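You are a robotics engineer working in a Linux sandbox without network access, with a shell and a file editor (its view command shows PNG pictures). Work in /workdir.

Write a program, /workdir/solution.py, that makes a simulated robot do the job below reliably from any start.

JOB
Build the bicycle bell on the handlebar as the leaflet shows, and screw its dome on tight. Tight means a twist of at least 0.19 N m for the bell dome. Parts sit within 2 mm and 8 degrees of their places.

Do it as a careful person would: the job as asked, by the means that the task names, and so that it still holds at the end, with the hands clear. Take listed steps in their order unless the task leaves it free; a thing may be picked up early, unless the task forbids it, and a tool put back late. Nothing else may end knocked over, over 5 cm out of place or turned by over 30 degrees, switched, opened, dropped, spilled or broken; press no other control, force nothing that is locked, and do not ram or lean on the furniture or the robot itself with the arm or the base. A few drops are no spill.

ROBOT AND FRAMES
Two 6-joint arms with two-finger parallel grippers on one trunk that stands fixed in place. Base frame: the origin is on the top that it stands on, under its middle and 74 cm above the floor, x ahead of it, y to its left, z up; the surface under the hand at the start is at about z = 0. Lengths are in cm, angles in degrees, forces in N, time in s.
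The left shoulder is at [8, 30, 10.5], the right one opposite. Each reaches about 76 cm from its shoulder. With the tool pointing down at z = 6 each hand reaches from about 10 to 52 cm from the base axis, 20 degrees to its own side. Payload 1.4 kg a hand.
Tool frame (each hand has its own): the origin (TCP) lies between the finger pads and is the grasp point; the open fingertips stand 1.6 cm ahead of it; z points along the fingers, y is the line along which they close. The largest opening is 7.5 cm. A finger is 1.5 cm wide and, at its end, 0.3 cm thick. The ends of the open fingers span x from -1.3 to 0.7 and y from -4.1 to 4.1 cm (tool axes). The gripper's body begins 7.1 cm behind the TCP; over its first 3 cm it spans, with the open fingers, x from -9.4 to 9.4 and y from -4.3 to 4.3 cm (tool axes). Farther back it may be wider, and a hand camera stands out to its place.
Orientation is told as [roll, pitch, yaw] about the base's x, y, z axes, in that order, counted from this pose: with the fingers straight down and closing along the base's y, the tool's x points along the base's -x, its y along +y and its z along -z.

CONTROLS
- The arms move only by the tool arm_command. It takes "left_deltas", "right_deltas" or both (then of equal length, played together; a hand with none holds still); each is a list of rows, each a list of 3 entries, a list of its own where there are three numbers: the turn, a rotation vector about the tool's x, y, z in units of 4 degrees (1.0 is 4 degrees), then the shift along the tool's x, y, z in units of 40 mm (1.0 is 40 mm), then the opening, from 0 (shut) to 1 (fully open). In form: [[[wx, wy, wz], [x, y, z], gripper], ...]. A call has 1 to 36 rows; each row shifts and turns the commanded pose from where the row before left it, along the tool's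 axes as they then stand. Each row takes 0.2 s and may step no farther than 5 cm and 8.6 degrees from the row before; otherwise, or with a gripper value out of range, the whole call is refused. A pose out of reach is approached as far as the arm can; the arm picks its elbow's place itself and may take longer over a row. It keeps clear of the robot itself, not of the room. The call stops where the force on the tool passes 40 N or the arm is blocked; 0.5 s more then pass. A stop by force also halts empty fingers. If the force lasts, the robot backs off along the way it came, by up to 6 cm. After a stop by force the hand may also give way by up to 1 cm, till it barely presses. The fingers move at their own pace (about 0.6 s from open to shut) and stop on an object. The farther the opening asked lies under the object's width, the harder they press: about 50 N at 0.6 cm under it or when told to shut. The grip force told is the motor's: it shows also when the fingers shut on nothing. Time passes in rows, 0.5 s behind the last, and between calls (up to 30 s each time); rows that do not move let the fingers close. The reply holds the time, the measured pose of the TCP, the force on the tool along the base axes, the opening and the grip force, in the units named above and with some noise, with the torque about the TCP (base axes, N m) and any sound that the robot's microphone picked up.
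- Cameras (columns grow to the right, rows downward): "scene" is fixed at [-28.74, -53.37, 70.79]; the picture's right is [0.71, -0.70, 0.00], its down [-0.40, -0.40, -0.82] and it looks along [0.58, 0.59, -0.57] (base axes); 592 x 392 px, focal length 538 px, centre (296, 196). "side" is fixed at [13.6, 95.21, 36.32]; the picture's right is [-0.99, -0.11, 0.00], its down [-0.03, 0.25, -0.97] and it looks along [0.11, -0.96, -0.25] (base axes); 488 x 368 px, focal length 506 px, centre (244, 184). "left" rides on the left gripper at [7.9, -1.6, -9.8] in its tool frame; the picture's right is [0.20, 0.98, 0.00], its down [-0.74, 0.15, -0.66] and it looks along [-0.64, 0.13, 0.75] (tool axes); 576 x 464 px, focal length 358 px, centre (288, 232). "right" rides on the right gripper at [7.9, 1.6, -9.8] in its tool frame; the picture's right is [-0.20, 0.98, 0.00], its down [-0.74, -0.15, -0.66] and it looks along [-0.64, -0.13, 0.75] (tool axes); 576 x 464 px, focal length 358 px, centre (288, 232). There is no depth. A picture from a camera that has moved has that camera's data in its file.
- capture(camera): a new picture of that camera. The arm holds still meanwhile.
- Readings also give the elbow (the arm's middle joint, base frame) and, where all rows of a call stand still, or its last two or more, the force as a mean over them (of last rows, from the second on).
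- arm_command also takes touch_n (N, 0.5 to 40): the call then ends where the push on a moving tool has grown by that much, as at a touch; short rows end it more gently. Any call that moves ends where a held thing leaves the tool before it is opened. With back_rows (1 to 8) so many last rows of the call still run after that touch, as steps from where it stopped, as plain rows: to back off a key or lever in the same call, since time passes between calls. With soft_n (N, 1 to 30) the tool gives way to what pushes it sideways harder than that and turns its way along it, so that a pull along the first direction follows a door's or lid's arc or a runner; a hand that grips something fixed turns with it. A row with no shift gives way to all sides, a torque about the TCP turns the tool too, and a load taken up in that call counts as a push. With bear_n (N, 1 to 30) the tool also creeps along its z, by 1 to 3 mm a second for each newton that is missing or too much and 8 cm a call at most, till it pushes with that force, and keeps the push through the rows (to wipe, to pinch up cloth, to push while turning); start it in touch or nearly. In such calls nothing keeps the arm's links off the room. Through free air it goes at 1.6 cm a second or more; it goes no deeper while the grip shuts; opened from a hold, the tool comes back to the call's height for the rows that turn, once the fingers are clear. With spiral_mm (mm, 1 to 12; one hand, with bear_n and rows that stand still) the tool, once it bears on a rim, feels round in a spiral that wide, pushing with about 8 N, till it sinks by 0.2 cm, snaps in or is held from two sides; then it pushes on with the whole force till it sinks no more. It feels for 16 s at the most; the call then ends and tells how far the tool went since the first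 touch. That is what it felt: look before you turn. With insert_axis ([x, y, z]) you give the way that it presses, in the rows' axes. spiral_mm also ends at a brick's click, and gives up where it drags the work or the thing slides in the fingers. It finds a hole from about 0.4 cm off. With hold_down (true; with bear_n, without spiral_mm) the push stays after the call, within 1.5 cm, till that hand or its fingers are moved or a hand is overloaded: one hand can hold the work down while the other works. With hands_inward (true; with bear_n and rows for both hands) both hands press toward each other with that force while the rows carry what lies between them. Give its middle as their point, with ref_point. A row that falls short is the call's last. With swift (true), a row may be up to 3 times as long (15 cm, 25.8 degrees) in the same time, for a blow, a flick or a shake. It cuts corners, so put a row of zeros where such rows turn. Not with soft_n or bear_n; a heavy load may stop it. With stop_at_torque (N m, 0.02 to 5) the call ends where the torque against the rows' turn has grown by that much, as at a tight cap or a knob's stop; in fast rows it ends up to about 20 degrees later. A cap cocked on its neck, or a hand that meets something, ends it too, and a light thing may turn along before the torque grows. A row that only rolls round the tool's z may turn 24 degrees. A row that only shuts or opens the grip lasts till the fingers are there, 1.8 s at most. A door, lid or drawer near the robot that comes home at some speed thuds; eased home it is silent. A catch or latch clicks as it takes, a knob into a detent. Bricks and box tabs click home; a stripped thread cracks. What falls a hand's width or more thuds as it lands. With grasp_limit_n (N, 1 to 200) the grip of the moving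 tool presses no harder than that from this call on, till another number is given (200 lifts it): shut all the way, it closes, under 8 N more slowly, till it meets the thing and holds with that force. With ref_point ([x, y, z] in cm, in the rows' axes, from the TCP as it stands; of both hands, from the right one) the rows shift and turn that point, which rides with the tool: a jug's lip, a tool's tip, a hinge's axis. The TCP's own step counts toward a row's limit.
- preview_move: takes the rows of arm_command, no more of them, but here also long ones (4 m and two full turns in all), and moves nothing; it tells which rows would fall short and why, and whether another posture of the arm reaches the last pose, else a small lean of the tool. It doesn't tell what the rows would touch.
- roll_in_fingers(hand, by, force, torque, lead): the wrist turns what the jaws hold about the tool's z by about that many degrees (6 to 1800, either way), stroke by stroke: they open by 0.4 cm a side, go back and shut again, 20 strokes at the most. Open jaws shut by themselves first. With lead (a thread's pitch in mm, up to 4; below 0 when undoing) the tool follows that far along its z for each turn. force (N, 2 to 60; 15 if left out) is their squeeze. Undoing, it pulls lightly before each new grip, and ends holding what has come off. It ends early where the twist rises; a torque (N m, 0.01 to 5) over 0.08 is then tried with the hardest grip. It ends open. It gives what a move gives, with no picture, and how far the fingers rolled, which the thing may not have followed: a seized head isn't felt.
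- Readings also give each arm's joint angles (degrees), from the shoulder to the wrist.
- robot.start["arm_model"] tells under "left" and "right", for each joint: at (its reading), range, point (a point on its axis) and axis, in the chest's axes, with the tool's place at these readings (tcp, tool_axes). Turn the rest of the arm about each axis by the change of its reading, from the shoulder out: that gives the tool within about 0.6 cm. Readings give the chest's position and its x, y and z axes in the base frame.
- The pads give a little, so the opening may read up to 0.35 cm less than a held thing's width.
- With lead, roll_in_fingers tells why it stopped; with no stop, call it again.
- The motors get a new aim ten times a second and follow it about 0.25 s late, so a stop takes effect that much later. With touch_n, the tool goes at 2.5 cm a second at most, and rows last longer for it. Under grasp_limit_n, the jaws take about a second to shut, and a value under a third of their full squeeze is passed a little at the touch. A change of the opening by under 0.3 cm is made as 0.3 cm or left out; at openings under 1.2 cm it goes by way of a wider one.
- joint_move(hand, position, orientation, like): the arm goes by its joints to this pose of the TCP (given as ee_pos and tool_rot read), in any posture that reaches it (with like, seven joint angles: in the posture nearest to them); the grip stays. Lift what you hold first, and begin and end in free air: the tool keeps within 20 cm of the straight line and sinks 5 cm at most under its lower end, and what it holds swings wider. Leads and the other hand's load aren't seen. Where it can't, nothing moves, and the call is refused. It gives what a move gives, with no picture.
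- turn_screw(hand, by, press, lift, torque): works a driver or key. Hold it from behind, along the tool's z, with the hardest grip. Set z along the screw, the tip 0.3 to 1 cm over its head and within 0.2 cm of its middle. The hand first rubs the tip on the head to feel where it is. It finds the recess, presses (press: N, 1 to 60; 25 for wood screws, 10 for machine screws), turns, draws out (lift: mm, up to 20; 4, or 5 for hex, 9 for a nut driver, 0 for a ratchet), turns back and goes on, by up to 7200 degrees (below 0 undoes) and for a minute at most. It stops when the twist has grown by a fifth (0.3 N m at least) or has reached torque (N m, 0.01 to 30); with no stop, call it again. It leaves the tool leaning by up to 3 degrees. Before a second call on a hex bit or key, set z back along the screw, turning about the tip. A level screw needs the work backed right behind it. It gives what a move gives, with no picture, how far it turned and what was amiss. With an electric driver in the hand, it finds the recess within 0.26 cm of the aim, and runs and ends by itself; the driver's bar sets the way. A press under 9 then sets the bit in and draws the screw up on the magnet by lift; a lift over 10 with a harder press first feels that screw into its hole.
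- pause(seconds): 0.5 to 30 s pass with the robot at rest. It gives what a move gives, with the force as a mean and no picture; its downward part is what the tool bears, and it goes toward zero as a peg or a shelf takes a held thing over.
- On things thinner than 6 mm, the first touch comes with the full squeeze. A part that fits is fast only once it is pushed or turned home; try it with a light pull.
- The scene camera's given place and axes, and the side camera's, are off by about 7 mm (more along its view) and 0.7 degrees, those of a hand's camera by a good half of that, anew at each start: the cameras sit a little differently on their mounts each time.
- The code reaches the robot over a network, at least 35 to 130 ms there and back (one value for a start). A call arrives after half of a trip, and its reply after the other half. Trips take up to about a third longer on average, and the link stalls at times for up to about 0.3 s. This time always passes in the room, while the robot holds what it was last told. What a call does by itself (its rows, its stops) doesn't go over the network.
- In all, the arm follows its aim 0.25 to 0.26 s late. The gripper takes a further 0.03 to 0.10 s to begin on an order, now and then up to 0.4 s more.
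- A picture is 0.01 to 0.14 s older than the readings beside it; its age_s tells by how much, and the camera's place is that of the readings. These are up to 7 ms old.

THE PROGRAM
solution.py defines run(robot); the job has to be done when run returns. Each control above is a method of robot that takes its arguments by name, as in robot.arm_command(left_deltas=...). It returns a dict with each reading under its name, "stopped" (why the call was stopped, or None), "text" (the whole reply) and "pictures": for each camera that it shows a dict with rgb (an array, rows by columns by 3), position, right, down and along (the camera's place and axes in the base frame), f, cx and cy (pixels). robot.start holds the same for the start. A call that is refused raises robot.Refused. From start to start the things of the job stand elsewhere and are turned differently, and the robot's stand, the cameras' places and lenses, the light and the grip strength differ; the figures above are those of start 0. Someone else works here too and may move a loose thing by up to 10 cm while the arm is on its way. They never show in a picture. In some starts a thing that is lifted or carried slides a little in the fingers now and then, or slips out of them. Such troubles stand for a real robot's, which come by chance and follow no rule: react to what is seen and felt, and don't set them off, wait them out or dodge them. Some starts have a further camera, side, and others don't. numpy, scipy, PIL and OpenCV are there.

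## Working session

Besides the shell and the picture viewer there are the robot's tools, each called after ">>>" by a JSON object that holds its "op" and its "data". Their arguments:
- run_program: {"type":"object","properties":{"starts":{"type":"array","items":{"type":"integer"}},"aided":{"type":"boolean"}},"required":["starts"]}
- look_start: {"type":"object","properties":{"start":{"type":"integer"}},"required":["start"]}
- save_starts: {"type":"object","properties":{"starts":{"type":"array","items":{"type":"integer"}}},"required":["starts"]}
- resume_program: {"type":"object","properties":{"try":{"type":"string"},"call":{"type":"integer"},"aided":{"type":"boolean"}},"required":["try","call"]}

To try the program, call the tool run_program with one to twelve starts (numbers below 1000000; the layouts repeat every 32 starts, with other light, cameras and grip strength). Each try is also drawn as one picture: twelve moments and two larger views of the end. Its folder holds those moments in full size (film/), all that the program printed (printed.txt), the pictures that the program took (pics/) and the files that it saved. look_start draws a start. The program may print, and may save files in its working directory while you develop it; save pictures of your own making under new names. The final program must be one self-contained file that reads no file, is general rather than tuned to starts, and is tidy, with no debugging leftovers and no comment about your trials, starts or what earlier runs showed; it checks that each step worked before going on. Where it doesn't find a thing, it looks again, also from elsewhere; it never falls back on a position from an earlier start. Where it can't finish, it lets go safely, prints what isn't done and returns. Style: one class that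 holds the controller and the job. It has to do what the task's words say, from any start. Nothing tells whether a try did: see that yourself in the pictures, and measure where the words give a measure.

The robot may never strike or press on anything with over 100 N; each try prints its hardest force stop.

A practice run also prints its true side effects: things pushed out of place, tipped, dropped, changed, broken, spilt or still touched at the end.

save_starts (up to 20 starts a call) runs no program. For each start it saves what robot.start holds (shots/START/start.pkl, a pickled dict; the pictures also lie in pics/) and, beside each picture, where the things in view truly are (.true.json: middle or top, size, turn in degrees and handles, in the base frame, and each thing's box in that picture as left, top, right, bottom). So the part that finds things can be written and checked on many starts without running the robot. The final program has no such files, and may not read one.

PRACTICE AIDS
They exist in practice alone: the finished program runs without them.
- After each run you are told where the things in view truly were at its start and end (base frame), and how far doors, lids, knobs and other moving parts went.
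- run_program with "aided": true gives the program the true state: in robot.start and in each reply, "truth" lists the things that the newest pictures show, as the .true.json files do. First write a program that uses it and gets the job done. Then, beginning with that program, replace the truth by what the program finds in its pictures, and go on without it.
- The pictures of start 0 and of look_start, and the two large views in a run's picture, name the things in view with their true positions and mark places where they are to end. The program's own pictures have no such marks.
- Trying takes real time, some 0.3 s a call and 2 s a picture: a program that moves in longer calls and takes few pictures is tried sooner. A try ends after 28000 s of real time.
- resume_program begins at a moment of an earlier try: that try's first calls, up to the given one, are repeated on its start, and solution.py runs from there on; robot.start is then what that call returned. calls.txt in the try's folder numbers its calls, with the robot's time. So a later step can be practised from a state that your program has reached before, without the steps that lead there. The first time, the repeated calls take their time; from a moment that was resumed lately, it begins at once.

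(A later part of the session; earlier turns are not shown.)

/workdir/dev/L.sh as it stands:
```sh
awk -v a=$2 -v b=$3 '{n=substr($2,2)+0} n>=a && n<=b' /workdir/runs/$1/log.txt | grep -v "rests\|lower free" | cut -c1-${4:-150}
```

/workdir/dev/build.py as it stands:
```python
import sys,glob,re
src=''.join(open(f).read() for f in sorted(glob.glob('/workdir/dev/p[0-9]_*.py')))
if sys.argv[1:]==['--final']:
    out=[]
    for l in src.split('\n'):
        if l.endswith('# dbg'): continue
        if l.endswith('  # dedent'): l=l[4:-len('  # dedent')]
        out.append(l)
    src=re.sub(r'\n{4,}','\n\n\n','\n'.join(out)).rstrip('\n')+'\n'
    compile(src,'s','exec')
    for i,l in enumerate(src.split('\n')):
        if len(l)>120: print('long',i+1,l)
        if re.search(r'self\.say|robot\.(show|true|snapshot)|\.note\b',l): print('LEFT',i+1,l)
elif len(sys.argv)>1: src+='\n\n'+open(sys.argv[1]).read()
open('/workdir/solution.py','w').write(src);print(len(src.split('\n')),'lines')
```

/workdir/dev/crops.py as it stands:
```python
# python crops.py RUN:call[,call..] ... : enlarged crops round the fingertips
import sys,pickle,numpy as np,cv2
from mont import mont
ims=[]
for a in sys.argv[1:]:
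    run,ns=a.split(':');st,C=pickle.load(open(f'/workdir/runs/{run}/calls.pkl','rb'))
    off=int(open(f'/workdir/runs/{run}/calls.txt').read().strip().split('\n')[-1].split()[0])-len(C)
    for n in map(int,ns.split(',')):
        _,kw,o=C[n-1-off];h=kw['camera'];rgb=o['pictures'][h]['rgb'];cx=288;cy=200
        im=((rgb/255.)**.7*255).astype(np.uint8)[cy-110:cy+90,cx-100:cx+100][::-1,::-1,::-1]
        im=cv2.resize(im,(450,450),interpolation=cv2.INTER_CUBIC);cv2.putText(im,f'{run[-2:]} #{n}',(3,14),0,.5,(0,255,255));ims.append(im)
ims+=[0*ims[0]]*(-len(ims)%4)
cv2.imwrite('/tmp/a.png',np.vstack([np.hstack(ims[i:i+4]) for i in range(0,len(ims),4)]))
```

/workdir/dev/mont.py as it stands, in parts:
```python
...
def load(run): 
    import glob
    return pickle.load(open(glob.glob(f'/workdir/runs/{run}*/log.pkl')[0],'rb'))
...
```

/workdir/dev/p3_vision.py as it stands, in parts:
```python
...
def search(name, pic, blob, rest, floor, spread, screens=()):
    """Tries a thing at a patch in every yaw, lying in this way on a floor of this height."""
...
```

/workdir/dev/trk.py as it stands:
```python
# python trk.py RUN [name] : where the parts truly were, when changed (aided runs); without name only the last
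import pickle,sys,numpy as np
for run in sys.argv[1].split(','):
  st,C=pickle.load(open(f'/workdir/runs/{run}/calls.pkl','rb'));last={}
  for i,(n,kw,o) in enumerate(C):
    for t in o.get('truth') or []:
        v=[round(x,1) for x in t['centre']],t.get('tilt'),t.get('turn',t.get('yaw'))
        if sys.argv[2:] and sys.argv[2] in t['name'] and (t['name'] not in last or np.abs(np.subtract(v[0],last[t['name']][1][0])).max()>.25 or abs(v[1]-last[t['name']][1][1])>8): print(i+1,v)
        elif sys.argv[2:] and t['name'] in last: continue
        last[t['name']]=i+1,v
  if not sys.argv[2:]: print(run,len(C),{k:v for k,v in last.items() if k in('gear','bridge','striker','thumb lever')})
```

View /workdir/runs/042_start340/film.png

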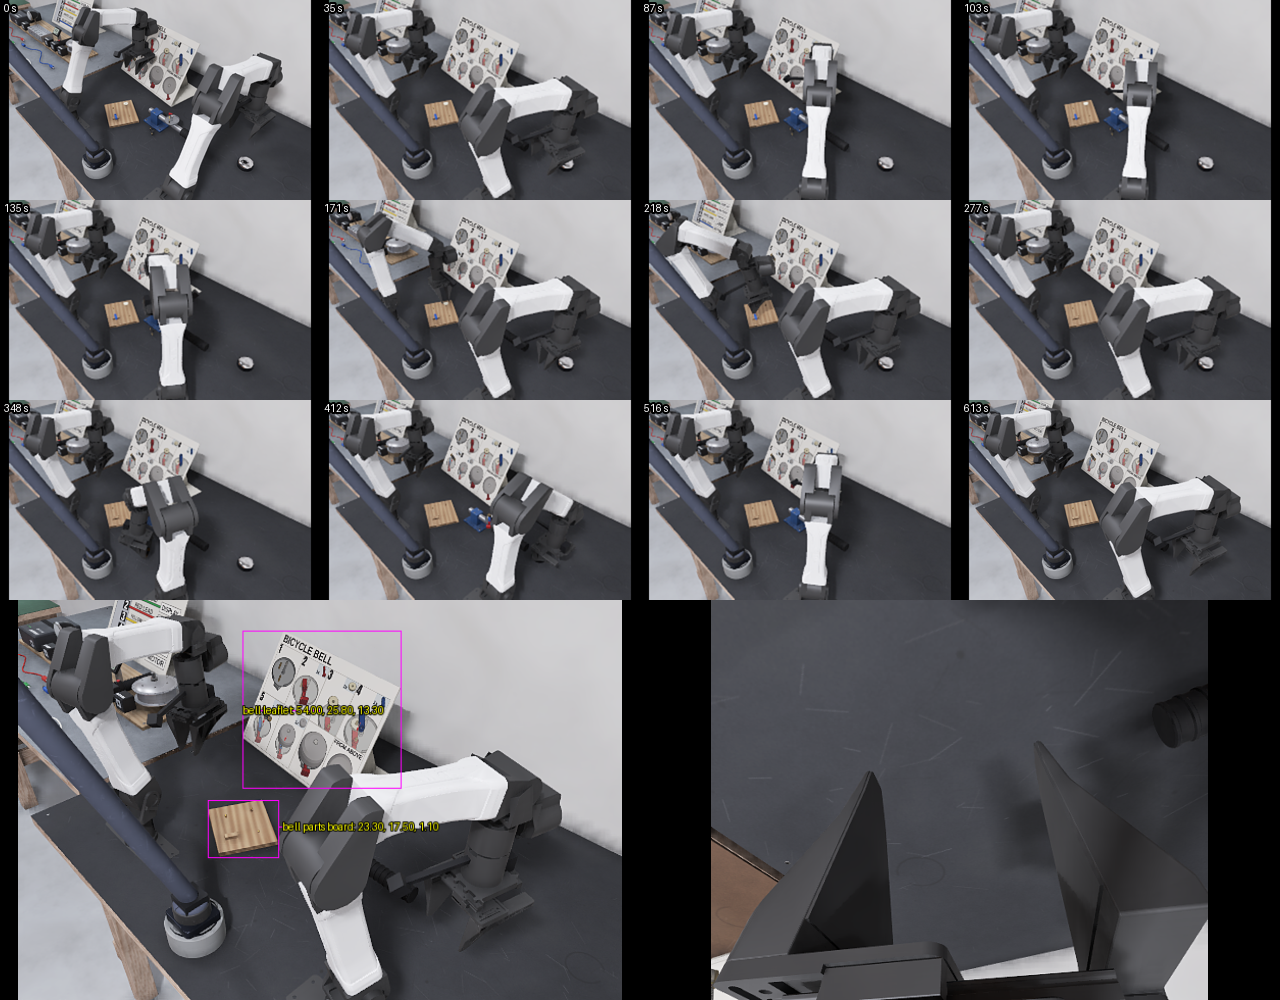

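```bash
cd /workdir/dev; cp ../solution.py /workdir/dev/final_042.py; cat /workdir/runs/042_start340/printed.txt; tail -8 /workdir/runs/042_start340/calls.txt | cut -c1-200; python build.py
```

```text
400 598.5 s arm_command
401 599.9 s arm_command
402 601.3 s arm_command
403 602.6 s arm_command
404 604.4 s arm_command
405 604.5 s capture
406 606.4 s arm_command
407 612.8 s arm_command
1966 lines
```

>>> {"op": "run_program", "data": {"starts": [361,393,341,365,355,359,362,349,366,371,368,375], "aided": true}}

```text
start 361: the program ran to its end; ended at 919 s after 539 calls; force stops 0; side effects: none; picture: runs/043_start361/film.png
truly, at the start (base frame, cm): thumb lever middle [37.1, -1.9, 0.7], turned -112.0 degrees; gear middle [20.8, 17.8, 2.0], turned -99.0 degrees; bridge middle [13.9, 11.3, 2.2], turned -99.0 degrees; striker middle [14.4, 24.2, 0.8], turned -88.0 degrees; bell dome middle [19.1, -0.8, 1.3], turned 41.0 degrees; bell leaflet middle [56.4, 11.0, 13.3], turned -74.0 degrees; bell parts board middle [17.3, 14.3, 1.1], turned -99.0 degrees
truly, at the end (base frame, cm): thumb lever middle [28.1, -11.7, 7.9], turned -91.0 degrees; gear middle [30.5, -9.6, 7.6], turned -78.0 degrees; bridge middle [29.6, -10.5, 8.3], turned -138.0 degrees; striker middle [30.5, -11.0, 8.4], turned -91.0 degrees; bell dome middle [30.5, -11.0, 9.1], turned 29.0 degrees; bell parts board middle [17.1, 14.3, 1.1], turned -98.0 degrees; bell leaflet middle [56.4, 11.0, 13.3], turned -74.0 degrees

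start 393: the program ran to its end; ended at 999 s after 599 calls; force stops 0; side effects: none; picture: runs/043_start393/film.png
truly, at the start (base frame, cm): thumb lever middle [37.1, -1.9, 0.7], turned -112.0 degrees; gear middle [20.8, 17.8, 2.0], turned -99.0 degrees; bridge middle [13.9, 11.3, 2.2], turned -99.0 degrees; striker middle [14.4, 24.2, 0.8], turned -88.0 degrees; bell dome middle [19.1, -0.8, 1.3], turned 41.0 degrees; bell leaflet middle [56.4, 11.0, 13.3], turned -74.0 degrees; bell parts board middle [17.3, 14.3, 1.1], turned -99.0 degrees
truly, at the end (base frame, cm): thumb lever middle [28.1, -11.7, 7.9], turned -91.0 degrees; gear middle [30.5, -9.7, 7.6], turned -79.0 degrees; bridge middle [29.5, -10.5, 8.3], turned -137.0 degrees; striker middle [30.5, -11.0, 8.4], turned -90.0 degrees; bell dome middle [30.5, -11.0, 9.1], turned 24.0 degrees; bell parts board middle [17.1, 13.2, 1.1], turned -96.0 degrees; bell leaflet middle [56.4, 11.0, 13.3], turned -74.0 degrees; white plug middle [11.2, 70.1, 0.6], turned 0.0 degrees
 596.2 #357 TROUBLE the striker could not be measured

start 341: the program ran to its end; ended at 793 s after 517 calls; force stops 0; side effects: none; picture: runs/043_start341/film.png
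truly, at the start (base frame, cm): thumb lever middle [20.2, 11.8, 0.7], turned 32.0 degrees; gear middle [31.7, 27.5, 2.0], turned -90.0 degrees; bridge middle [25.9, 20.0, 2.2], turned -90.0 degrees; striker middle [18.0, 24.2, 0.7], turned 128.0 degrees; bell dome middle [27.1, -7.4, 1.3], turned 93.0 degrees; bell parts board middle [28.7, 23.5, 1.1], turned -90.0 degrees; bell leaflet middle [49.9, 12.6, 13.3], turned -86.0 degrees
truly, at the end (base frame, cm): thumb lever middle [28.1, -1.8, 7.9], turned -87.0 degrees; gear middle [30.5, 0.4, 7.6], turned 74.0 degrees; bridge middle [29.5, -0.5, 8.3], turned -137.0 degrees; striker middle [30.5, -1.0, 8.4], turned 90.0 degrees; bell dome middle [30.5, -1.0, 9.1], turned 5.0 degrees; bell parts board middle [28.7, 23.5, 1.1], turned -90.0 degrees; bell leaflet middle [49.9, 12.6, 13.3], turned -86.0 degrees
   [237 arm_command] STOP stopped in row 9 (left hand): the held thing left the tool; the commanded pose is now the measured one []
 320.2 #237 TROUBLE the striker has slipped out of the fingers

start 365: the program ran to its end; ended at 635 s after 402 calls; force stops 0; side effects: none; picture: runs/043_start365/film.png
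truly, at the start (base frame, cm): thumb lever middle [42.3, 39.3, 0.7], turned -11.0 degrees; gear middle [54.1, 25.3, 2.0], turned -160.0 degrees; bridge middle [45.0, 28.1, 2.2], turned -160.0 degrees; striker middle [46.4, 9.9, 0.7], turned 94.0 degrees; bell dome middle [7.2, 6.7, 1.3], turned -21.0 degrees; bell parts board middle [49.3, 26.7, 1.1], turned -160.0 degrees; bell leaflet middle [69.2, 7.3, 13.3], turned -139.0 degrees
truly, at the end (base frame, cm): thumb lever middle [29.2, 10.7, 7.9], turned -134.0 degrees; bridge middle [31.1, 10.6, 8.3], turned 178.0 degrees; striker middle [31.4, 9.6, 8.4], turned 45.0 degrees; bell dome middle [31.5, 9.5, 9.1], turned 154.0 degrees; bell parts board middle [49.2, 26.7, 1.1], turned -160.0 degrees

start 355: the program ran to its end; ended at 886 s after 493 calls; force stops 0; side effects: none; picture: runs/043_start355/film.png
truly, at the start (base frame, cm): thumb lever middle [18.2, -17.4, 0.7], turned 84.0 degrees; gear middle [36.0, 10.5, 2.0], turned -96.0 degrees; bridge middle [29.4, 3.7, 2.2], turned -96.0 degrees; striker middle [20.2, 17.5, 0.7], turned 23.0 degrees; bell dome middle [37.1, -30.0, 1.3], turned -34.0 degrees; bell leaflet middle [55.6, 8.5, 13.3], turned -78.0 degrees; bell parts board middle [32.6, 6.8, 1.1], turned -96.0 degrees
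truly, at the end (base frame, cm): thumb lever middle [28.1, -16.8, 7.9], turned -87.0 degrees; gear middle [30.5, -14.7, 7.6], turned 52.0 degrees; bridge middle [29.6, -15.5, 8.2], turned -137.0 degrees; striker middle [30.5, -16.0, 8.4], turned -89.0 degrees; bell dome middle [30.5, -16.0, 9.1], turned 156.0 degrees; bell parts board middle [32.6, 6.8, 1.1], turned -96.0 degrees; bell leaflet middle [55.6, 8.5, 13.3], turned -78.0 degrees
   [201 arm_command] STOP stopped in row 8 (left hand): the held thing left the tool; the commanded pose is now the measured one []
 281.2 #201 TROUBLE the striker has slipped out of the fingers

start 359: the program ran to its end; ended at 1069 s after 743 calls; force stops 0; side effects: none; picture: runs/043_start359/film.png
truly, at the start (base frame, cm): thumb lever middle [21.9, 23.9, 1.9], turned -26.0 degrees; gear middle [30.5, 21.7, 2.0], turned -93.0 degrees; bridge middle [24.3, 14.5, 2.2], turned -93.0 degrees; striker middle [26.9, -12.3, 0.7], turned 39.0 degrees; bell dome middle [30.9, -34.3, 1.3], turned -24.0 degrees; bell leaflet middle [58.5, 21.7, 13.3], turned -83.0 degrees; bell parts board middle [27.3, 17.8, 1.1], turned -93.0 degrees
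truly, at the end (base frame, cm): thumb lever middle [28.1, -6.8, 7.9], turned -88.0 degrees; gear middle [30.5, -4.7, 7.6], turned 82.0 degrees; bridge middle [29.6, -5.5, 8.3], turned -138.0 degrees; striker middle [30.5, -6.0, 8.4], turned -90.0 degrees; bell dome middle [30.5, -6.0, 9.1], turned -139.0 degrees; bell parts board middle [27.2, 17.9, 1.1], turned -92.0 degrees; bell leaflet middle [58.5, 21.7, 13.3], turned -83.0 degrees
 122.6 #55 TROUBLE the lever has turned too far in the fingers
 331.0 #236 TROUBLE the fingers missed the bridge
 647.0 #478 TROUBLE the other hand missed the striker

start 362: the program ran to its end; ended at 598 s after 405 calls; force stops 0; side effects: none; picture: runs/043_start362/film.png
truly, at the start (base frame, cm): thumb lever middle [10.0, 16.2, 0.7], turned -137.0 degrees; gear middle [25.3, 21.1, 2.0], turned -79.0 degrees; bridge middle [21.1, 12.6, 2.2], turned -79.0 degrees; striker middle [29.9, 27.8, 0.7], turned -166.0 degrees; bell dome middle [35.4, -16.0, 1.3], turned -92.0 degrees; bell leaflet middle [47.4, 24.2, 13.3], turned -89.0 degrees; bell parts board middle [23.2, 16.6, 1.1], turned -79.0 degrees
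truly, at the end (base frame, cm): thumb lever middle [18.1, -6.8, 7.9], turned -89.0 degrees; gear middle [20.5, -4.6, 7.6], turned 160.0 degrees; bridge middle [19.6, -5.5, 8.3], turned 43.0 degrees; striker middle [20.5, -6.0, 8.4], turned -90.0 degrees; bell dome middle [20.5, -6.0, 9.1], turned 159.0 degrees; bell parts board middle [23.2, 16.6, 1.1], turned -79.0 degrees; bell leaflet middle [47.4, 24.2, 13.3], turned -89.0 degrees; blue plug middle [10.2, 75.0, 0.8], turned 0.0 degrees

start 349: the program ran to its end; ended at 646 s after 457 calls; force stops 0; side effects: none; picture: runs/043_start349/film.png
truly, at the start (base frame, cm): thumb lever middle [26.3, -28.4, 0.7], turned -100.0 degrees; gear middle [32.0, 13.1, 2.0], turned -114.0 degrees; bridge middle [23.6, 8.7, 2.2], turned -114.0 degrees; striker middle [25.7, 19.2, 1.9], turned 107.0 degrees; bell dome middle [24.1, -18.4, 1.3], turned -13.0 degrees; bell parts board middle [27.6, 10.7, 1.1], turned -114.0 degrees; bell leaflet middle [54.5, -0.5, 13.3], turned -83.0 degrees
truly, at the end (base frame, cm): thumb lever middle [28.1, -16.8, 7.9], turned -89.0 degrees; gear middle [30.5, -14.7, 7.6], turned -172.0 degrees; bridge middle [29.6, -15.5, 8.3], turned 43.0 degrees; striker middle [30.5, -16.0, 8.4], turned 90.0 degrees; bell dome middle [30.5, -16.0, 9.1], turned -22.0 degrees; bell parts board middle [27.6, 10.7, 1.1], turned -114.0 degrees

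start 366: the program ran to its end; ended at 594 s after 399 calls; force stops 0; side effects: none; picture: runs/043_start366/film.png
truly, at the start (base frame, cm): thumb lever middle [40.5, 7.8, 0.7], turned -150.0 degrees; gear middle [31.8, 22.4, 2.0], turned -120.0 degrees; bridge middle [23.1, 18.7, 2.2], turned -120.0 degrees; striker middle [25.7, 0.4, 0.7], turned 23.0 degrees; bell dome middle [22.3, -14.5, 1.3], turned -40.0 degrees; bell parts board middle [27.3, 20.4, 1.1], turned -120.0 degrees; bell leaflet middle [61.8, 8.5, 13.3], turned -88.0 degrees
truly, at the end (base frame, cm): thumb lever middle [28.1, -6.7, 7.9], turned -91.0 degrees; gear middle [30.5, -4.7, 7.6], turned -136.0 degrees; bridge middle [29.6, -5.5, 8.3], turned -137.0 degrees; striker middle [30.4, -6.0, 8.4], turned 90.0 degrees; bell dome middle [30.5, -6.0, 9.1], turned 132.0 degrees; bell parts board middle [27.3, 20.4, 1.1], turned -120.0 degrees; white plug middle [11.2, 75.1, 0.6], turned 0.0 degrees

start 371: the program ran to its end; ended at 1453 s after 689 calls; force stops 0; side effects: none; picture: runs/043_start371/film.png
truly, at the start (base frame, cm): thumb lever middle [24.1, 9.4, 0.7], turned 164.0 degrees; gear middle [51.9, 28.7, 2.0], turned -137.0 degrees; bridge middle [42.5, 27.8, 2.2], turned -137.0 degrees; striker middle [51.4, 38.9, 0.7], turned -47.0 degrees; bell dome middle [9.4, 12.5, 1.3], turned -99.0 degrees; bell parts board middle [47.0, 28.2, 1.1], turned -137.0 degrees; bell leaflet middle [70.1, 6.3, 13.3], turned -141.0 degrees
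truly, at the end (base frame, cm): thumb lever middle [29.2, 10.7, 7.9], turned -133.0 degrees; bell dome middle [31.5, 9.5, 9.1], turned 16.0 degrees; bell parts board middle [46.8, 28.2, 1.1], turned -136.0 degrees
 519.0 #272 TROUBLE the striker is no longer where it was

start 368: the program ran to its end; ended at 765 s after 510 calls; force stops 0; side effects: none; picture: runs/043_start368/film.png
truly, at the start (base frame, cm): thumb lever middle [22.1, 0.7, 1.3], turned -109.0 degrees; gear middle [24.2, 13.6, 2.0], turned -110.0 degrees; bridge middle [16.1, 8.6, 2.2], turned -110.0 degrees; striker middle [35.2, 17.2, 0.7], turned 144.0 degrees; bell dome middle [25.5, -21.4, 1.3], turned 97.0 degrees; bell leaflet middle [53.3, 10.2, 13.3], turned -93.0 degrees; bell parts board middle [20.0, 10.9, 1.1], turned -110.0 degrees; blue plug middle [20.2, 65.0, 0.8], turned 0.0 degrees
truly, at the end (base frame, cm): thumb lever middle [28.1, -16.8, 7.9], turned -89.0 degrees; bridge middle [29.5, -15.5, 8.3], turned 43.0 degrees; striker middle [30.5, -16.0, 8.4], turned 91.0 degrees; bell dome middle [30.5, -16.0, 9.1], turned 74.0 degrees; bell parts board middle [20.0, 10.9, 1.1], turned -110.0 degrees; white plug middle [11.2, 65.1, 0.6], turned 0.0 degrees; bell leaflet middle [53.3, 10.2, 13.3], turned -93.0 degrees

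start 375: the program ran to its end; ended at 897 s after 580 calls; force stops 0; side effects: none; picture: runs/043_start375/film.png
truly, at the start (base frame, cm): thumb lever middle [34.0, -2.7, 1.1], turned 29.0 degrees; gear middle [21.5, 10.3, 2.0], turned -85.0 degrees; bridge middle [16.4, 2.2, 2.2], turned -85.0 degrees; striker middle [38.4, -12.2, 0.7], turned 52.0 degrees; bell dome middle [34.3, -31.5, 1.3], turned 85.0 degrees; bell leaflet middle [54.3, 10.0, 13.3], turned -92.0 degrees; bell parts board middle [18.9, 6.0, 1.1], turned -85.0 degrees; blue plug middle [20.2, 65.0, 0.8], turned 0.0 degrees
truly, at the end (base frame, cm): thumb lever middle [28.1, -16.8, 7.9], turned -90.0 degrees; gear middle [30.5, -14.7, 7.6], turned 7.0 degrees; bridge middle [29.5, -15.5, 8.3], turned 42.0 degrees; striker middle [30.5, -16.0, 8.4], turned -90.0 degrees; bell dome middle [30.5, -16.0, 9.1], turned 170.0 degrees; bell parts board middle [18.8, 5.9, 1.1], turned -85.0 degrees; blue plug middle [20.2, 65.0, 0.8], turned 0.0 degrees; bell leaflet middle [54.3, 10.0, 13.3], turned -92.0 degrees
   [114 arm_command] STOP stopped in row 7 (right hand): the held thing left the tool; the commanded pose is now the measured one []
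 224.4 #114 TROUBLE the lever has slipped out of the fingers
   [163 arm_command] STOP stopped in row 1 (right hand): the held thing left the tool; the commanded pose is now the measured one []
   [439 arm_command] STOP stopped in row 12 (right hand): the held thing left the tool; the commanded pose is now the measured one []
 632.4 #439 TROUBLE the dome has slipped out of the fingers
   [472 arm_command] STOP stopped in row 17 (right hand): the held thing left the tool; the commanded pose is now the measured one []
 677.8 #472 TROUBLE the dome has slipped out of the fingers
```

```bash
cd /workdir/dev; rm -f /workdir/runs/041_start*/state*.pkl; python trk.py 043_start371,043_start368,043_start365,043_start375,043_start359; grep -h -A1 "tight route" /workdir/runs/043_start*/log.txt | grep -v "^--" | grep "bent" | cut -c1-120; grep -h "twists" /workdir/runs/043_start*/log.txt | cut -c1-200; grep -h " stroke " /workdir/runs/043_start362/log.txt | cut -c1-150
```

```text
043_start371 689 {'thumb lever': (689, ([29.2, 10.7, 7.9], 6, -133.0)), 'gear': (689, ([32.4, 10.5, 7.6], 2, -11.0)), 'bridge': (689, ([31.1, 10.6, 8.3], 3, 178.0)), 'striker': (689, ([31.5, 9.6, 8.4], 0, 47.0))}
043_start368 510 {'thumb lever': (510, ([28.1, -16.8, 7.9], 6, -89.0)), 'gear': (510, ([30.5, -14.7, 7.6], 3, -97.0)), 'bridge': (510, ([29.5, -15.5, 8.3], 3, 43.0)), 'striker': (510, ([30.5, -16.0, 8.4], 0, 91.0))}
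043_start365 402 {'thumb lever': (402, ([29.2, 10.7, 7.9], 6, -134.0)), 'gear': (402, ([32.4, 10.5, 7.6], 3, -28.0)), 'bridge': (402, ([31.1, 10.6, 8.3], 3, 178.0)), 'striker': (402, ([31.4, 9.6, 8.4], 0, 45.0))}
043_start375 580 {'thumb lever': (580, ([28.1, -16.8, 7.9], 6, -90.0)), 'gear': (580, ([30.5, -14.7, 7.6], 3, 7.0)), 'bridge': (580, ([29.5, -15.5, 8.3], 3, 42.0)), 'striker': (580, ([30.5, -16.0, 8.4], 0, -90.0))}
043_start359 743 {'thumb lever': (743, ([28.1, -6.8, 7.9], 6, -88.0)), 'gear': (743, ([30.5, -4.7, 7.6], 3, 82.0)), 'bridge': (743, ([29.6, -5.5, 8.3], 3, -138.0)), 'striker': (743, ([30.5, -6.0, 8.4], 1, -90.0))}
 386.3 #270 bent 2 0.38 40
 451.9 #366 bent 41 0.56 23
 361.9 #229 bent 6 0.55 45
 550.9 #423 bent 1 0.37 47
  87.0 #34 bent 13 0.25 75
 152.5 #68 bent 2 0.38 70
 482.1 #350 bent 1 0.6 35
 705.5 #333 bent 22 0.48 82
1034.2 #436 bent 102 0.52 62
1070.8 #451 bent 10 0.53 57
1097.0 #467 bent 1 0.28 73
 148.0 #65 bent 6 0.14 75
 628.6 #438 bent 3 0.4 65
 673.2 #471 bent 3 0.19 66
 783.9 #512 twists [0.   0.08 0.18 0.21 0.23 0.25 0.27 0.23 0.29 0.28 0.26 0.34 0.31 0.33 0.28 0.23 0.2  0.15 0.17 0.19 0.31 0.35 0.44]
 634.2 #452 twists [0.   0.19 0.14 0.19 0.13 0.13 0.16 0.22 0.33 0.25 0.27 0.27 0.25 0.31 0.43 0.52]
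 875.1 #488 twists [0.   0.14 0.2  0.2  0.25 0.23 0.26 0.09 0.15 0.2  0.25 0.3  0.28 0.25 0.24 0.37 0.42]
1057.7 #738 twists [0.   0.22 0.23 0.22 0.23 0.15 0.1  0.17 0.22 0.25 0.3  0.28 0.3  0.25 0.34 0.31 0.31 0.56]
 907.2 #534 twists [0.   0.17 0.18 0.22 0.22 0.19 0.19 0.21 0.23 0.27 0.25 0.25 0.3  0.21 0.17 0.15 0.18 0.3  0.3  0.31 0.42 0.46]
 585.6 #400 twists [0.   0.13 0.09 0.09 0.13 0.14 0.27 0.25 0.3  0.35 0.26 0.31 0.27 0.27 0.3  0.38 0.45]
 625.4 #397 twists [0.   0.2  0.09 0.23 0.16 0.2  0.24 0.23 0.24 0.09 0.18 0.12 0.08 0.15 0.26 0.28 0.29 0.33 0.29 0.28 0.46 0.45]
 582.0 #394 twists [0.   0.17 0.21 0.24 0.21 0.23 0.25 0.23 0.34 0.28 0.28 0.35 0.52]
 754.2 #505 twists [0.   0.22 0.26 0.3  0.27 0.24 0.32 0.27 0.31 0.3  0.25 0.22 0.16 0.09 0.15 0.17 0.22 0.27 0.29 0.3  0.38 0.39]
1443.2 #684 twists [0.   0.24 0.26 0.3  0.28 0.27 0.33 0.29 0.31 0.33 0.37 0.53]
 885.9 #575 twists [0.   0.3  0.25 0.28 0.24 0.29 0.35 0.29 0.27 0.39 0.35 0.46]
 987.6 #594 twists [0.   0.17 0.19 0.18 0.24 0.2  0.29 0.25 0.26 0.25 0.24 0.31 0.39 0.42]
 453.3 #348 stroke 336 [0.8, 0.6, 1.6] [0.01, -0.13, 0.04]
 473.8 #354 stroke 574 [0.2, 0.8, 0.9] [-0.06, -0.01, 0.04]
 495.1 #361 stroke 812 [0.5, 0.8, -0.2] [-0.12, 0.04, 0.09]
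 515.3 #367 stroke 1050 [1.8, 1.8, 3.4] [-0.19, 0.21, 0.06]
 536.7 #374 stroke 1288 [1.2, 0.7, 1.0] [-0.1, 0.17, 0.02]
 553.9 #380 stroke 1428 [-1.2, 0.4, -0.9] [-0.04, -0.07, -0.08]
```

```bash
cd /workdir/dev; cat > snd.py <<'E'
import pickle,glob,sys,re
for f in sorted(glob.glob(f'/workdir/runs/{sys.argv[1]}_start*/calls.pkl')):
    st,C=pickle.load(open(f,'rb'))
    out=[]
    for n,(k,kw,o) in enumerate(C):
        t=o.get('text','')
        m=re.search(r'(?i)(sound|heard|microphone)[^\n]*',t)
        if m: out.append((n+1,m.group(0)[:70]))
    F=max((float(sum(x*x for x in o[h+'_force'])**.5),n+1) for n,(k,kw,o) in enumerate(C) if k=='arm_command' for h in ('left','right'))
    print(f.split('/')[-2],'maxF %.1f #%d'%F,out)
E
python snd.py 043
```

```text
043_start341 maxF 7.1 #259 []
043_start349 maxF 9.2 #380 []
043_start355 maxF 7.6 #418 []
043_start359 maxF 10.8 #663 []
043_start361 maxF 8.8 #239 []
043_start362 maxF 7.0 #333 []
043_start365 maxF 9.6 #324 []
043_start366 maxF 9.6 #327 []
043_start368 maxF 7.8 #123 []
043_start371 maxF 7.0 #617 []
043_start375 maxF 8.0 #517 [(472, 'heard: thud')]
043_start393 maxF 13.5 #333 []
```

```bash
cd /workdir/dev; cat > tw.py <<'E'
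import pickle,sys,numpy as np
run,a,b=sys.argv[1],int(sys.argv[2]),int(sys.argv[3])
st,C=pickle.load(open(f'/workdir/runs/{run}/calls.pkl','rb'))
for n in range(a,b+1):
    k,kw,o=C[n-1]
    if k!='arm_command': continue
    h=[x for x in('left','right') if x+'_deltas' in kw][0]
    d=[t for t in o.get('truth',[]) if 'dome' in str(t.get('name'))]
    print(n,len(kw[h+'_deltas']),{x:v for x,v in kw.items() if 'deltas' not in x},o[h+'_tool_rot'][2],o[h+'_joint angles'][6],'T',o[h+'_wrist_torque'],'F',o[h+'_force'],o[h+'_gripper_width'],o[h+'_finger_force'],{x:v for x,v in d[0].items() if x not in('name','box','size')} if d else None)
E
python tw.py 043_start368 474 507 | cut -c1-260
```

```text
474 36 {} 135.7 -98.7 T [0.02, -0.01, 0.03] F [1.8, 1.0, -0.1] 6.55 0.1 {'centre': [30.5, -16.0, 9.1], 'yaw': -133.0, 'tilt': 0, 'foot_top_z': [7.8, 10.4]}
475 3 {} 150.1 -113.7 T [0.01, 0.02, -0.02] F [0.7, 0.3, 1.2] 6.55 0.1 {'centre': [30.5, -16.0, 9.1], 'yaw': -133.0, 'tilt': 0, 'foot_top_z': [7.8, 10.4]}
476 2 {} 149.9 -113.6 T [-0.02, 0.0, -0.02] F [0.9, 0.5, 0.8] 6.55 0.0 {'centre': [30.5, -16.0, 9.1], 'yaw': -133.0, 'tilt': 0, 'foot_top_z': [7.8, 10.4]}
477 1 {} 149.8 -113.9 T [0.02, -0.02, -0.02] F [-0.6, 0.9, -0.4] 6.55 0.0 {'centre': [30.5, -16.0, 9.1], 'yaw': -133.0, 'tilt': 0, 'foot_top_z': [7.8, 10.4]}
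478 1 {} 149.6 -113.7 T [-0.06, -0.01, 0.0] F [1.3, 1.6, 0.3] 6.55 0.0 {'centre': [30.5, -16.0, 9.1], 'yaw': -133.0, 'tilt': 0, 'foot_top_z': [7.8, 10.4]}
479 1 {'grasp_limit_n': 25} 149.5 -113.4 T [-0.02, 0.03, 0.05] F [0.1, 0.8, 1.1] 5.56 21.4 {'centre': [30.5, -16.0, 9.1], 'yaw': -133.0, 'tilt': 0, 'foot_top_z': [7.8, 10.4]}
480 34 {'stop_at_torque': 0.18} 8.0 17.6 T [-0.07, -0.03, -0.23] F [0.1, -0.1, -0.2] 5.56 21.5 {'centre': [30.5, -16.0, 9.1], 'yaw': 85.0, 'tilt': 0, 'foot_top_z': [7.8, 10.4]}
481 1 {} 8.3 17.4 T [-0.01, -0.04, -0.02] F [0.1, -0.2, 0.5] 6.58 0.0 {'centre': [30.5, -16.0, 9.1], 'yaw': 85.0, 'tilt': 0, 'foot_top_z': [7.8, 10.4]}
482 24 {} 150.5 -114.5 T [0.01, -0.01, -0.02] F [0.2, 0.4, -0.6] 6.58 0.0 {'centre': [30.5, -16.0, 9.1], 'yaw': 85.0, 'tilt': 0, 'foot_top_z': [7.8, 10.4]}
483 2 {} 150.0 -113.8 T [-0.05, 0.03, 0.01] F [0.3, 1.1, 0.3] 6.58 0.0 {'centre': [30.5, -16.0, 9.1], 'yaw': 85.0, 'tilt': 0, 'foot_top_z': [7.8, 10.4]}
484 1 {'grasp_limit_n': 25} 149.7 -113.6 T [0.0, -0.01, -0.03] F [0.2, 0.4, -0.5] 5.69 21.1 {'centre': [30.5, -16.0, 9.1], 'yaw': 85.0, 'tilt': 0, 'foot_top_z': [7.8, 10.4]}
485 4 {} 149.6 -113.4 T [0.19, -0.13, 0.22] F [-0.6, -2.0, -0.4] 5.69 21.8 {'centre': [30.5, -16.0, 9.1], 'yaw': 85.0, 'tilt': 0, 'foot_top_z': [7.8, 10.4]}
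486 4 {} 148.6 -112.4 T [-0.15, 0.12, 0.26] F [0.4, -1.1, 0.4] 5.69 21.6 {'centre': [30.5, -16.0, 9.1], 'yaw': 84.0, 'tilt': 0, 'foot_top_z': [7.8, 10.4]}
487 4 {} 147.3 -111.0 T [-0.08, 0.06, 0.3] F [0.5, -0.9, 0.5] 5.69 22.0 {'centre': [30.5, -16.0, 9.1], 'yaw': 83.0, 'tilt': 0, 'foot_top_z': [7.8, 10.4]}
488 4 {} 145.9 -109.5 T [-0.1, 0.12, 0.27] F [1.1, 0.5, -0.7] 5.69 21.4 {'centre': [30.5, -16.0, 9.1], 'yaw': 82.0, 'tilt': 0, 'foot_top_z': [7.8, 10.4]}
489 4 {} 144.6 -108.2 T [-0.14, 0.11, 0.24] F [0.8, -0.6, 0.6] 5.69 21.9 {'centre': [30.5, -16.0, 9.1], 'yaw': 80.0, 'tilt': 0, 'foot_top_z': [7.8, 10.4]}
490 4 {} 143.3 -106.6 T [-0.01, 0.0, 0.32] F [-1.5, -0.7, -0.3] 5.69 21.1 {'centre': [30.5, -16.0, 9.1], 'yaw': 79.0, 'tilt': 0, 'foot_top_z': [7.8, 10.4]}
491 4 {} 141.7 -104.9 T [-0.13, 0.13, 0.27] F [0.2, -0.5, 0.1] 5.69 21.1 {'centre': [30.5, -16.0, 9.1], 'yaw': 78.0, 'tilt': 0, 'foot_top_z': [7.8, 10.4]}
492 4 {} 140.3 -103.4 T [-0.14, 0.1, 0.31] F [0.0, -1.1, 1.0] 5.69 21.6 {'centre': [30.5, -16.0, 9.1], 'yaw': 77.0, 'tilt': 0, 'foot_top_z': [7.8, 10.4]}
493 4 {} 138.8 -101.9 T [-0.12, 0.07, 0.3] F [1.0, -1.1, 0.4] 5.69 21.5 {'centre': [30.5, -16.0, 9.1], 'yaw': 76.0, 'tilt': 0, 'foot_top_z': [7.8, 10.4]}
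494 4 {} 136.8 -99.8 T [0.0, -0.01, 0.25] F [0.6, -1.0, 0.4] 5.69 21.4 {'centre': [30.5, -16.0, 9.1], 'yaw': 76.0, 'tilt': 0, 'foot_top_z': [7.8, 10.4]}
495 4 {} 135.1 -98.0 T [-0.01, 0.01, 0.22] F [0.7, 0.0, -0.2] 5.67 21.1 {'centre': [30.5, -16.0, 9.1], 'yaw': 76.0, 'tilt': 0, 'foot_top_z': [7.8, 10.4]}
496 4 {} 133.0 -95.8 T [0.02, 0.01, 0.16] F [0.2, -0.5, 0.8] 5.64 21.8 {'centre': [30.5, -16.0, 9.1], 'yaw': 76.0, 'tilt': 0, 'foot_top_z': [7.8, 10.4]}
497 4 {} 131.6 -94.5 T [-0.03, 0.01, 0.09] F [-1.1, -0.7, 0.5] 5.64 21.1 {'centre': [30.5, -16.0, 9.1], 'yaw': 76.0, 'tilt': 0, 'foot_top_z': [7.8, 10.4]}
498 4 {} 129.8 -92.6 T [0.02, 0.01, 0.15] F [0.0, -1.5, 0.1] 5.59 22.4 {'centre': [30.5, -16.0, 9.1], 'yaw': 76.0, 'tilt': 0, 'foot_top_z': [7.8, 10.4]}
499 4 {} 128.5 -91.3 T [0.05, -0.06, 0.17] F [-1.0, -0.7, -0.4] 5.59 21.5 {'centre': [30.5, -16.0, 9.1], 'yaw': 76.0, 'tilt': 0, 'foot_top_z': [7.8, 10.4]}
500 4 {} 127.9 -90.8 T [-0.1, 0.03, 0.22] F [0.7, 0.1, 1.0] 5.59 21.1 {'centre': [30.5, -16.0, 9.1], 'yaw': 76.0, 'tilt': 0, 'foot_top_z': [7.8, 10.4]}
501 4 {} 126.4 -89.2 T [0.03, -0.04, 0.27] F [-0.6, -1.6, 0.6] 5.56 21.3 {'centre': [30.5, -16.0, 9.1], 'yaw': 76.0, 'tilt': 0, 'foot_top_z': [7.8, 10.4]}
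502 4 {} 125.3 -88.1 T [0.01, 0.05, 0.29] F [0.4, -0.2, 0.3] 5.56 21.0 {'centre': [30.5, -16.0, 9.1], 'yaw': 75.0, 'tilt': 0, 'foot_top_z': [7.8, 10.4]}
503 4 {} 123.6 -86.3 T [-0.07, 0.07, 0.3] F [0.1, 0.1, 0.6] 5.56 21.3 {'centre': [30.5, -16.0, 9.1], 'yaw': 74.0, 'tilt': 0, 'foot_top_z': [7.8, 10.4]}
504 4 {} 122.9 -85.6 T [-0.01, -0.01, 0.38] F [0.6, 0.1, 0.9] 5.59 20.9 {'centre': [30.5, -16.0, 9.1], 'yaw': 73.0, 'tilt': 0, 'foot_top_z': [7.8, 10.4]}
505 4 {} 121.9 -84.6 T [0.0, 0.0, 0.39] F [0.5, 0.3, 0.3] 5.59 21.9 {'centre': [30.5, -16.0, 9.1], 'yaw': 73.0, 'tilt': 0, 'foot_top_z': [7.8, 10.4]}
506 1 {} 119.2 -82.0 T [0.0, 0.02, -0.01] F [-0.4, 0.1, -0.1] 6.5 0.1 {'centre': [30.5, -16.0, 9.1], 'yaw': 74.0, 'tilt': 0, 'foot_top_z': [7.8, 10.4]}
507 6 {} 118.6 -81.5 T [-0.01, -0.05, 0.0] F [-1.9, -0.7, 0.2] 6.5 0.1 {'centre': [30.5, -16.0, 9.1], 'yaw': 74.0, 'tilt': 0, 'foot_top_z': [7.8, 10.4]}
```

```bash
cd /workdir/dev; grep -E "==|TROUBLE|plan|drag|meeting|no touch|glimpse" /workdir/runs/043_start359/log.txt | cut -c1-170; echo; grep -E "==|TROUBLE|plan|drag|meeting|no touch|glimpse|spotted" /workdir/runs/043_start371/log.txt | cut -c1-170
```

```text
  64.3 #28 == advance lever
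  64.3 #28 plan lever left stop 1 total 1.54 efforts 0.6 0.94 pick [ 10.58 -13.59  75.28  21.45  24.58   3.15] put [  1.69 -15.94  12.05  27.53  -6.36   9.24] w 0.89
 122.6 #55 TROUBLE the lever has turned too far in the fingers
 143.1 #70 == advance lever
 143.1 #70 plan lever right stop 1 total 0.76 efforts 0.25 0.51 pick [  0.     0.   104.93  17.4    0.61   1.97] put [  0.     0.   -62.87  27.87  -6.35   9.28] w 0.89
 215.5 #133 == check lever
 215.5 #134 == advance gear
 215.5 #134 plan gear left stop 1 total 0.59 efforts 0.16 0.43 pick [   8.33    4.87 -119.12   29.73   21.8     3.48] put [-4.14  7.27 59.21 29.88 -4.35  9.18] w 1.86
 284.4 #195 == check gear
 284.4 #196 == check lever
 284.4 #197 == advance bridge
 284.4 #197 plan bridge right stop 1 total 1.23 efforts 0.44 0.79 pick [ -6.15   0.21 175.91  23.42  14.92   3.69] put [  1.67   3.76 -47.85  28.91  -5.54   9.79] w 3.52
 331.0 #236 TROUBLE the fingers missed the bridge
 341.4 #240 == check gear
 345.5 #243 == check lever
 345.5 #244 == advance bridge
 345.5 #244 plan bridge left stop 5 total 2.96 efforts 0.44 0.45 pick [ -0.    -0.   -80.69  23.77  16.94   2.9 ] put [ -0.    -0.   -90.    17.5    0.44   1.7 ] w 0.92
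 358.4 #247 plan bridge left stop 5 total 2.93 efforts 0.22 0.63 pick [ -1.96 -10.98 -88.36  23.91  15.83   3.27] put [ -0.    -0.   -90.    17.5   -0.66   1.66] w 0.92
 406.7 #289 == advance bridge
 406.7 #289 plan bridge right stop 1 total 1.05 efforts 0.42 0.63 pick [ 0.   -0.   -0.15 17.58  0.47  1.71] put [  0.     0.   -47.87  28.84  -5.47   9.8 ] w 3.52
 500.8 #390 == check bridge
 500.8 #391 == check lever
 500.8 #392 == advance striker
 500.8 #392 plan striker left stop 7 total 2.09 efforts 0.4 0.26 pick [   0.     -0.   -165.21   24.79  -13.01    2.5 ] put [  0.    -0.   -55.    18.85  -0.31   2.5 ] w 
 569.4 #432 == advance striker
 569.4 #432 plan striker right stop 1 total 0.43 efforts 0.14 0.29 pick [ 4.17 -7.26 59.57 17.46  0.35  2.34] put [-0.05 -8.   -0.69 29.66 -5.91 10.04] w 4.29
 580.6 #435 plan striker right stop 0 total 5.5 efforts 0.15 0.15 pick [-0.13  3.68 69.98 16.34 -0.76  2.03] put [-0.13  3.68 69.98 16.34 -0.76  2.03] w 4.29
 614.7 #458 meeting 2.29 0.44 [41.83  4.12  7.88] (array([-0. ,  0.8, -0.7]), array([-0.6,  0.5,  0.6])) (array([ 0.6, -0.5, -0.6]), array([-0.7, -0.7, -0.2])) 1.25
 647.0 #478 TROUBLE the other hand missed the striker
 671.6 #492 == check bridge
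 678.3 #495 == check lever
 699.8 #515 == check bridge
 699.8 #516 == advance striker
 699.8 #516 plan striker right stop 38 total 4.54 efforts 1.69 1.39 pick [ 30.47 -30.55  86.05  17.53  -1.53   1.71] put [ 31.3   31.3  -85.99  43.   -19.91   2.25] w 4.2
 753.2 #550 == advance striker
 753.2 #550 plan striker right stop 1 total 0.46 efforts 0.17 0.29 pick [  6.26  -6.29  89.59  43.03 -19.04   2.34] put [-0.05 -8.   -0.69 29.66 -5.91 10.04] w 4.29
 821.5 #615 == check striker
 821.5 #616 == check bridge
 821.5 #617 == check lever
 821.5 #618 == advance dome
 821.5 #618 plan dome right stop 1 total 0.38 efforts 0.09 0.28 pick [ -0.     0.   -78.73  30.04 -34.02   2.  ] put [  0.     0.   -60.69  29.78  -5.96  10.1 ] w 5.76
1060.5 #740 == check lever

  59.9 #28 spotted lever 0.66 1.0 [  0.94  -0.62 116.89  23.22   9.22   0.25]
  59.9 #28 spotted bridge 0.76 0.9 [-0.23  0.35 44.48 41.44 28.2   2.  ]
  59.9 #28 spotted dome 0.53 0.44 [ 0.01  5.73 -3.7   8.12 12.29 -0.3 ]
  59.9 #28 spotted dome 0.51 0.77 [ 4.35  0.1  -3.26  7.64 13.25 -0.35]
  80.5 #30 spotted gear 0.59 1.0 [-0.02  0.44  1.02 51.79 31.1   1.2 ]
 324.7 #111 spotted striker 0.46 1.0 [-166.43   64.37    3.21   49.94   39.59    1.66]
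 324.7 #111 == advance lever
 324.7 #111 plan lever left stop 1 total 0.94 efforts 0.46 0.47 pick [  -0.      0.   -168.1    23.2     9.09    1.98] put [   0.     -0.   -106.3    28.89   10.64    9.2
 388.3 #159 == check lever
 388.3 #160 == advance gear
 388.3 #160 plan gear left stop 1 total 0.46 efforts 0.21 0.24 pick [  -0.      0.   -103.98   51.77   31.02    3.11] put [ 0.    0.   15.88 31.56 10.65  9.2 ] w 1.86
 395.1 #162 spotted gear 0.66 0.83 [-0.53  0.35 -1.93 51.   29.26  1.66]
 395.1 #162 plan gear left stop 1 total 0.43 efforts 0.19 0.24 pick [  -0.     -0.   -106.93   50.98   29.16    3.5 ] put [ 0.    0.   15.88 31.56 10.65  9.2 ] w 1.86
 443.9 #208 == check gear
 443.9 #209 == check lever
 443.9 #210 == advance bridge
 443.9 #210 plan bridge left stop 1 total 0.69 efforts 0.12 0.56 pick [ -0.     0.   -45.52  41.48  28.16   3.7 ] put [ -0.    -0.   -91.3   30.2   10.61   9.8 ] w 3.52
 504.0 #268 == check bridge
 504.0 #269 == check lever
 504.0 #270 == advance striker
 504.0 #270 plan striker left stop 0 total 5.29 efforts 0.17 0.17 pick [  0.     0.   -87.29  49.99  39.74   2.63] put [  0.     0.   -87.29  49.99  39.74   2.63] w 0.78
 519.0 #272 TROUBLE the striker is no longer where it was
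 981.1 #409 glimpse striker 0.44 [ -67.88 -166.71   -0.     49.83   39.71    1.45]
 981.1 #409 == check bridge
 985.1 #412 == check lever
 985.1 #413 == advance striker
 985.1 #413 plan striker left stop 0 total 5.32 efforts 0.19 0.19 pick [  0.06 -10.     0.69  49.66  39.71   2.64] put [  0.06 -10.     0.69  49.66  39.71   2.64] w 0.78
1025.2 #434 meeting 3.72 0.4 [35.95 -0.46 18.  ] (array([ 0.1, -1. , -0.2]), array([-1. , -0.1,  0.1])) (array([ 0.2,  1. , -0. ]), array([ 0.6, -0.1, -0.8])) 4.29
1097.0 #467 == advance striker
1097.0 #467 plan striker left stop 1 total 0.33 efforts 0.1 0.23 pick [ -1.57  -3.79 -45.02  14.61   4.97   2.33] put [ -1.54  -3.8  -44.1   30.54   9.67  10.04] w 4.29
1166.0 #518 == check striker
1223.0 #575 == check bridge
1223.0 #576 == check lever
1223.0 #577 == advance dome
1223.0 #577 plan dome left stop 1 total 0.32 efforts 0.12 0.2 pick [  0.     0.   -33.26   8.05  12.78   2.  ] put [   0.     -0.   -149.12   30.5     9.63   10.1 ] w 5.7
1446.3 #686 == check lever
```

```bash
cd /workdir/dev; sh L.sh 043_start371 270 273 180; sh L.sh 043_start371 409 434 180 | grep -v "lower\|anchor" | cut -c1-200; grep -n "striker" p2_shapes.py; grep -c "" p2_shapes.py; python crops.py 043_start371:111,272,416,425 2>&1 | tail -2
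```

```text
 504.0 #270 anchor bell 0.44 0.7 [-0.13 -0.03 -0.08 -0.01  0.01  0.01]
 504.0 #270 inspect lever 0.66 0.57 [-0.55 -4.64  0.35 -0.02  0.02  0.  ]
 504.0 #270 == advance striker
 504.0 #270 plan striker left stop 0 total 5.29 efforts 0.17 0.17 pick [  0.     0.   -87.29  49.99  39.74   2.63] put [  0.     0.   -87.29  49.99  39.74   2.63] w 0.78
 519.0 #272 anchor board 0.81 0.73 [ 0.02 -0.01  0.22 -0.61  0.05 -0.22]
 519.0 #272 hover striker [ 0.22  0.24 -1.39 -0.7  -0.01 -0.04  0.12  0.27] 1.0 [-0.01 -0.33 -3.02  0.53 -0.29  0.11]
 519.0 #272 TROUBLE the striker is no longer where it was
 981.1 #409 glimpse striker 0.44 [ -67.88 -166.71   -0.     49.83   39.71    1.45]
 981.1 #409 == check bridge
 985.1 #412 inspect bridge 0.83 0.65 [-1.37  0.01  2.22 -0.01  0.02 -0.07]
 985.1 #412 == check lever
 985.1 #413 inspect lever 0.63 0.57 [ 0.37 -5.78  0.52 -0.03  0.01 -0.06]
 985.1 #413 == advance striker
 985.1 #413 plan striker left stop 0 total 5.32 efforts 0.19 0.19 pick [  0.06 -10.     0.69  49.66  39.71   2.64] put [  0.06 -10.     0.69  49.66  39.71   2.64] w 0.78
 999.2 #415 hover striker [ 0.34  0.36  0.72 -2.79  0.24 -0.12 -0.03  0.14] 1.0 [-0.33 -0.9  -3.52  0.63 -0.23  0.17]
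1014.5 #424 touch [ 2.   -1.   -0.96] -0.08 drift [-0.    0.   -0.24  0.29  0.04  0.  ]
1018.4 #427 close striker [0.35 0.36] 0.98 [-0.34 -0.17  0.18 -0.04 -0.1   0.  ]
1018.4 #427 true TRUE dz -0.03 free -0.02 tilt 180
1023.4 #432 grip 0.68 53.0
1023.4 #432 off [ 0.    0.2   0.    0.02  0.   -0.07]
1025.2 #434 hold striker [0.49 0.49] [-0.16 -0.63 -0.81  0.03  0.01 -0.  ] TRUE dz 0.15 free 0.12 tilt 179
1025.2 #434 meeting 3.72 0.4 [35.95 -0.46 18.  ] (array([ 0.1, -1. , -0.2]), array([-1. , -0.1,  0.1])) (array([ 0.2,  1. , -0. ]), array([ 0.6, -0.1, -0.8])) 4.29
41:def striker_shape():
92:    'striker': striker_shape(), 'dome': dome_shape(),
107:    'striker': NS(paint='brass', area=(.02, 3), anchor=(1.52, 0, 1.3), span=.8, yaws=360,
123
                        ~~^^^^^^^^^^
KeyError: 'camera'
```

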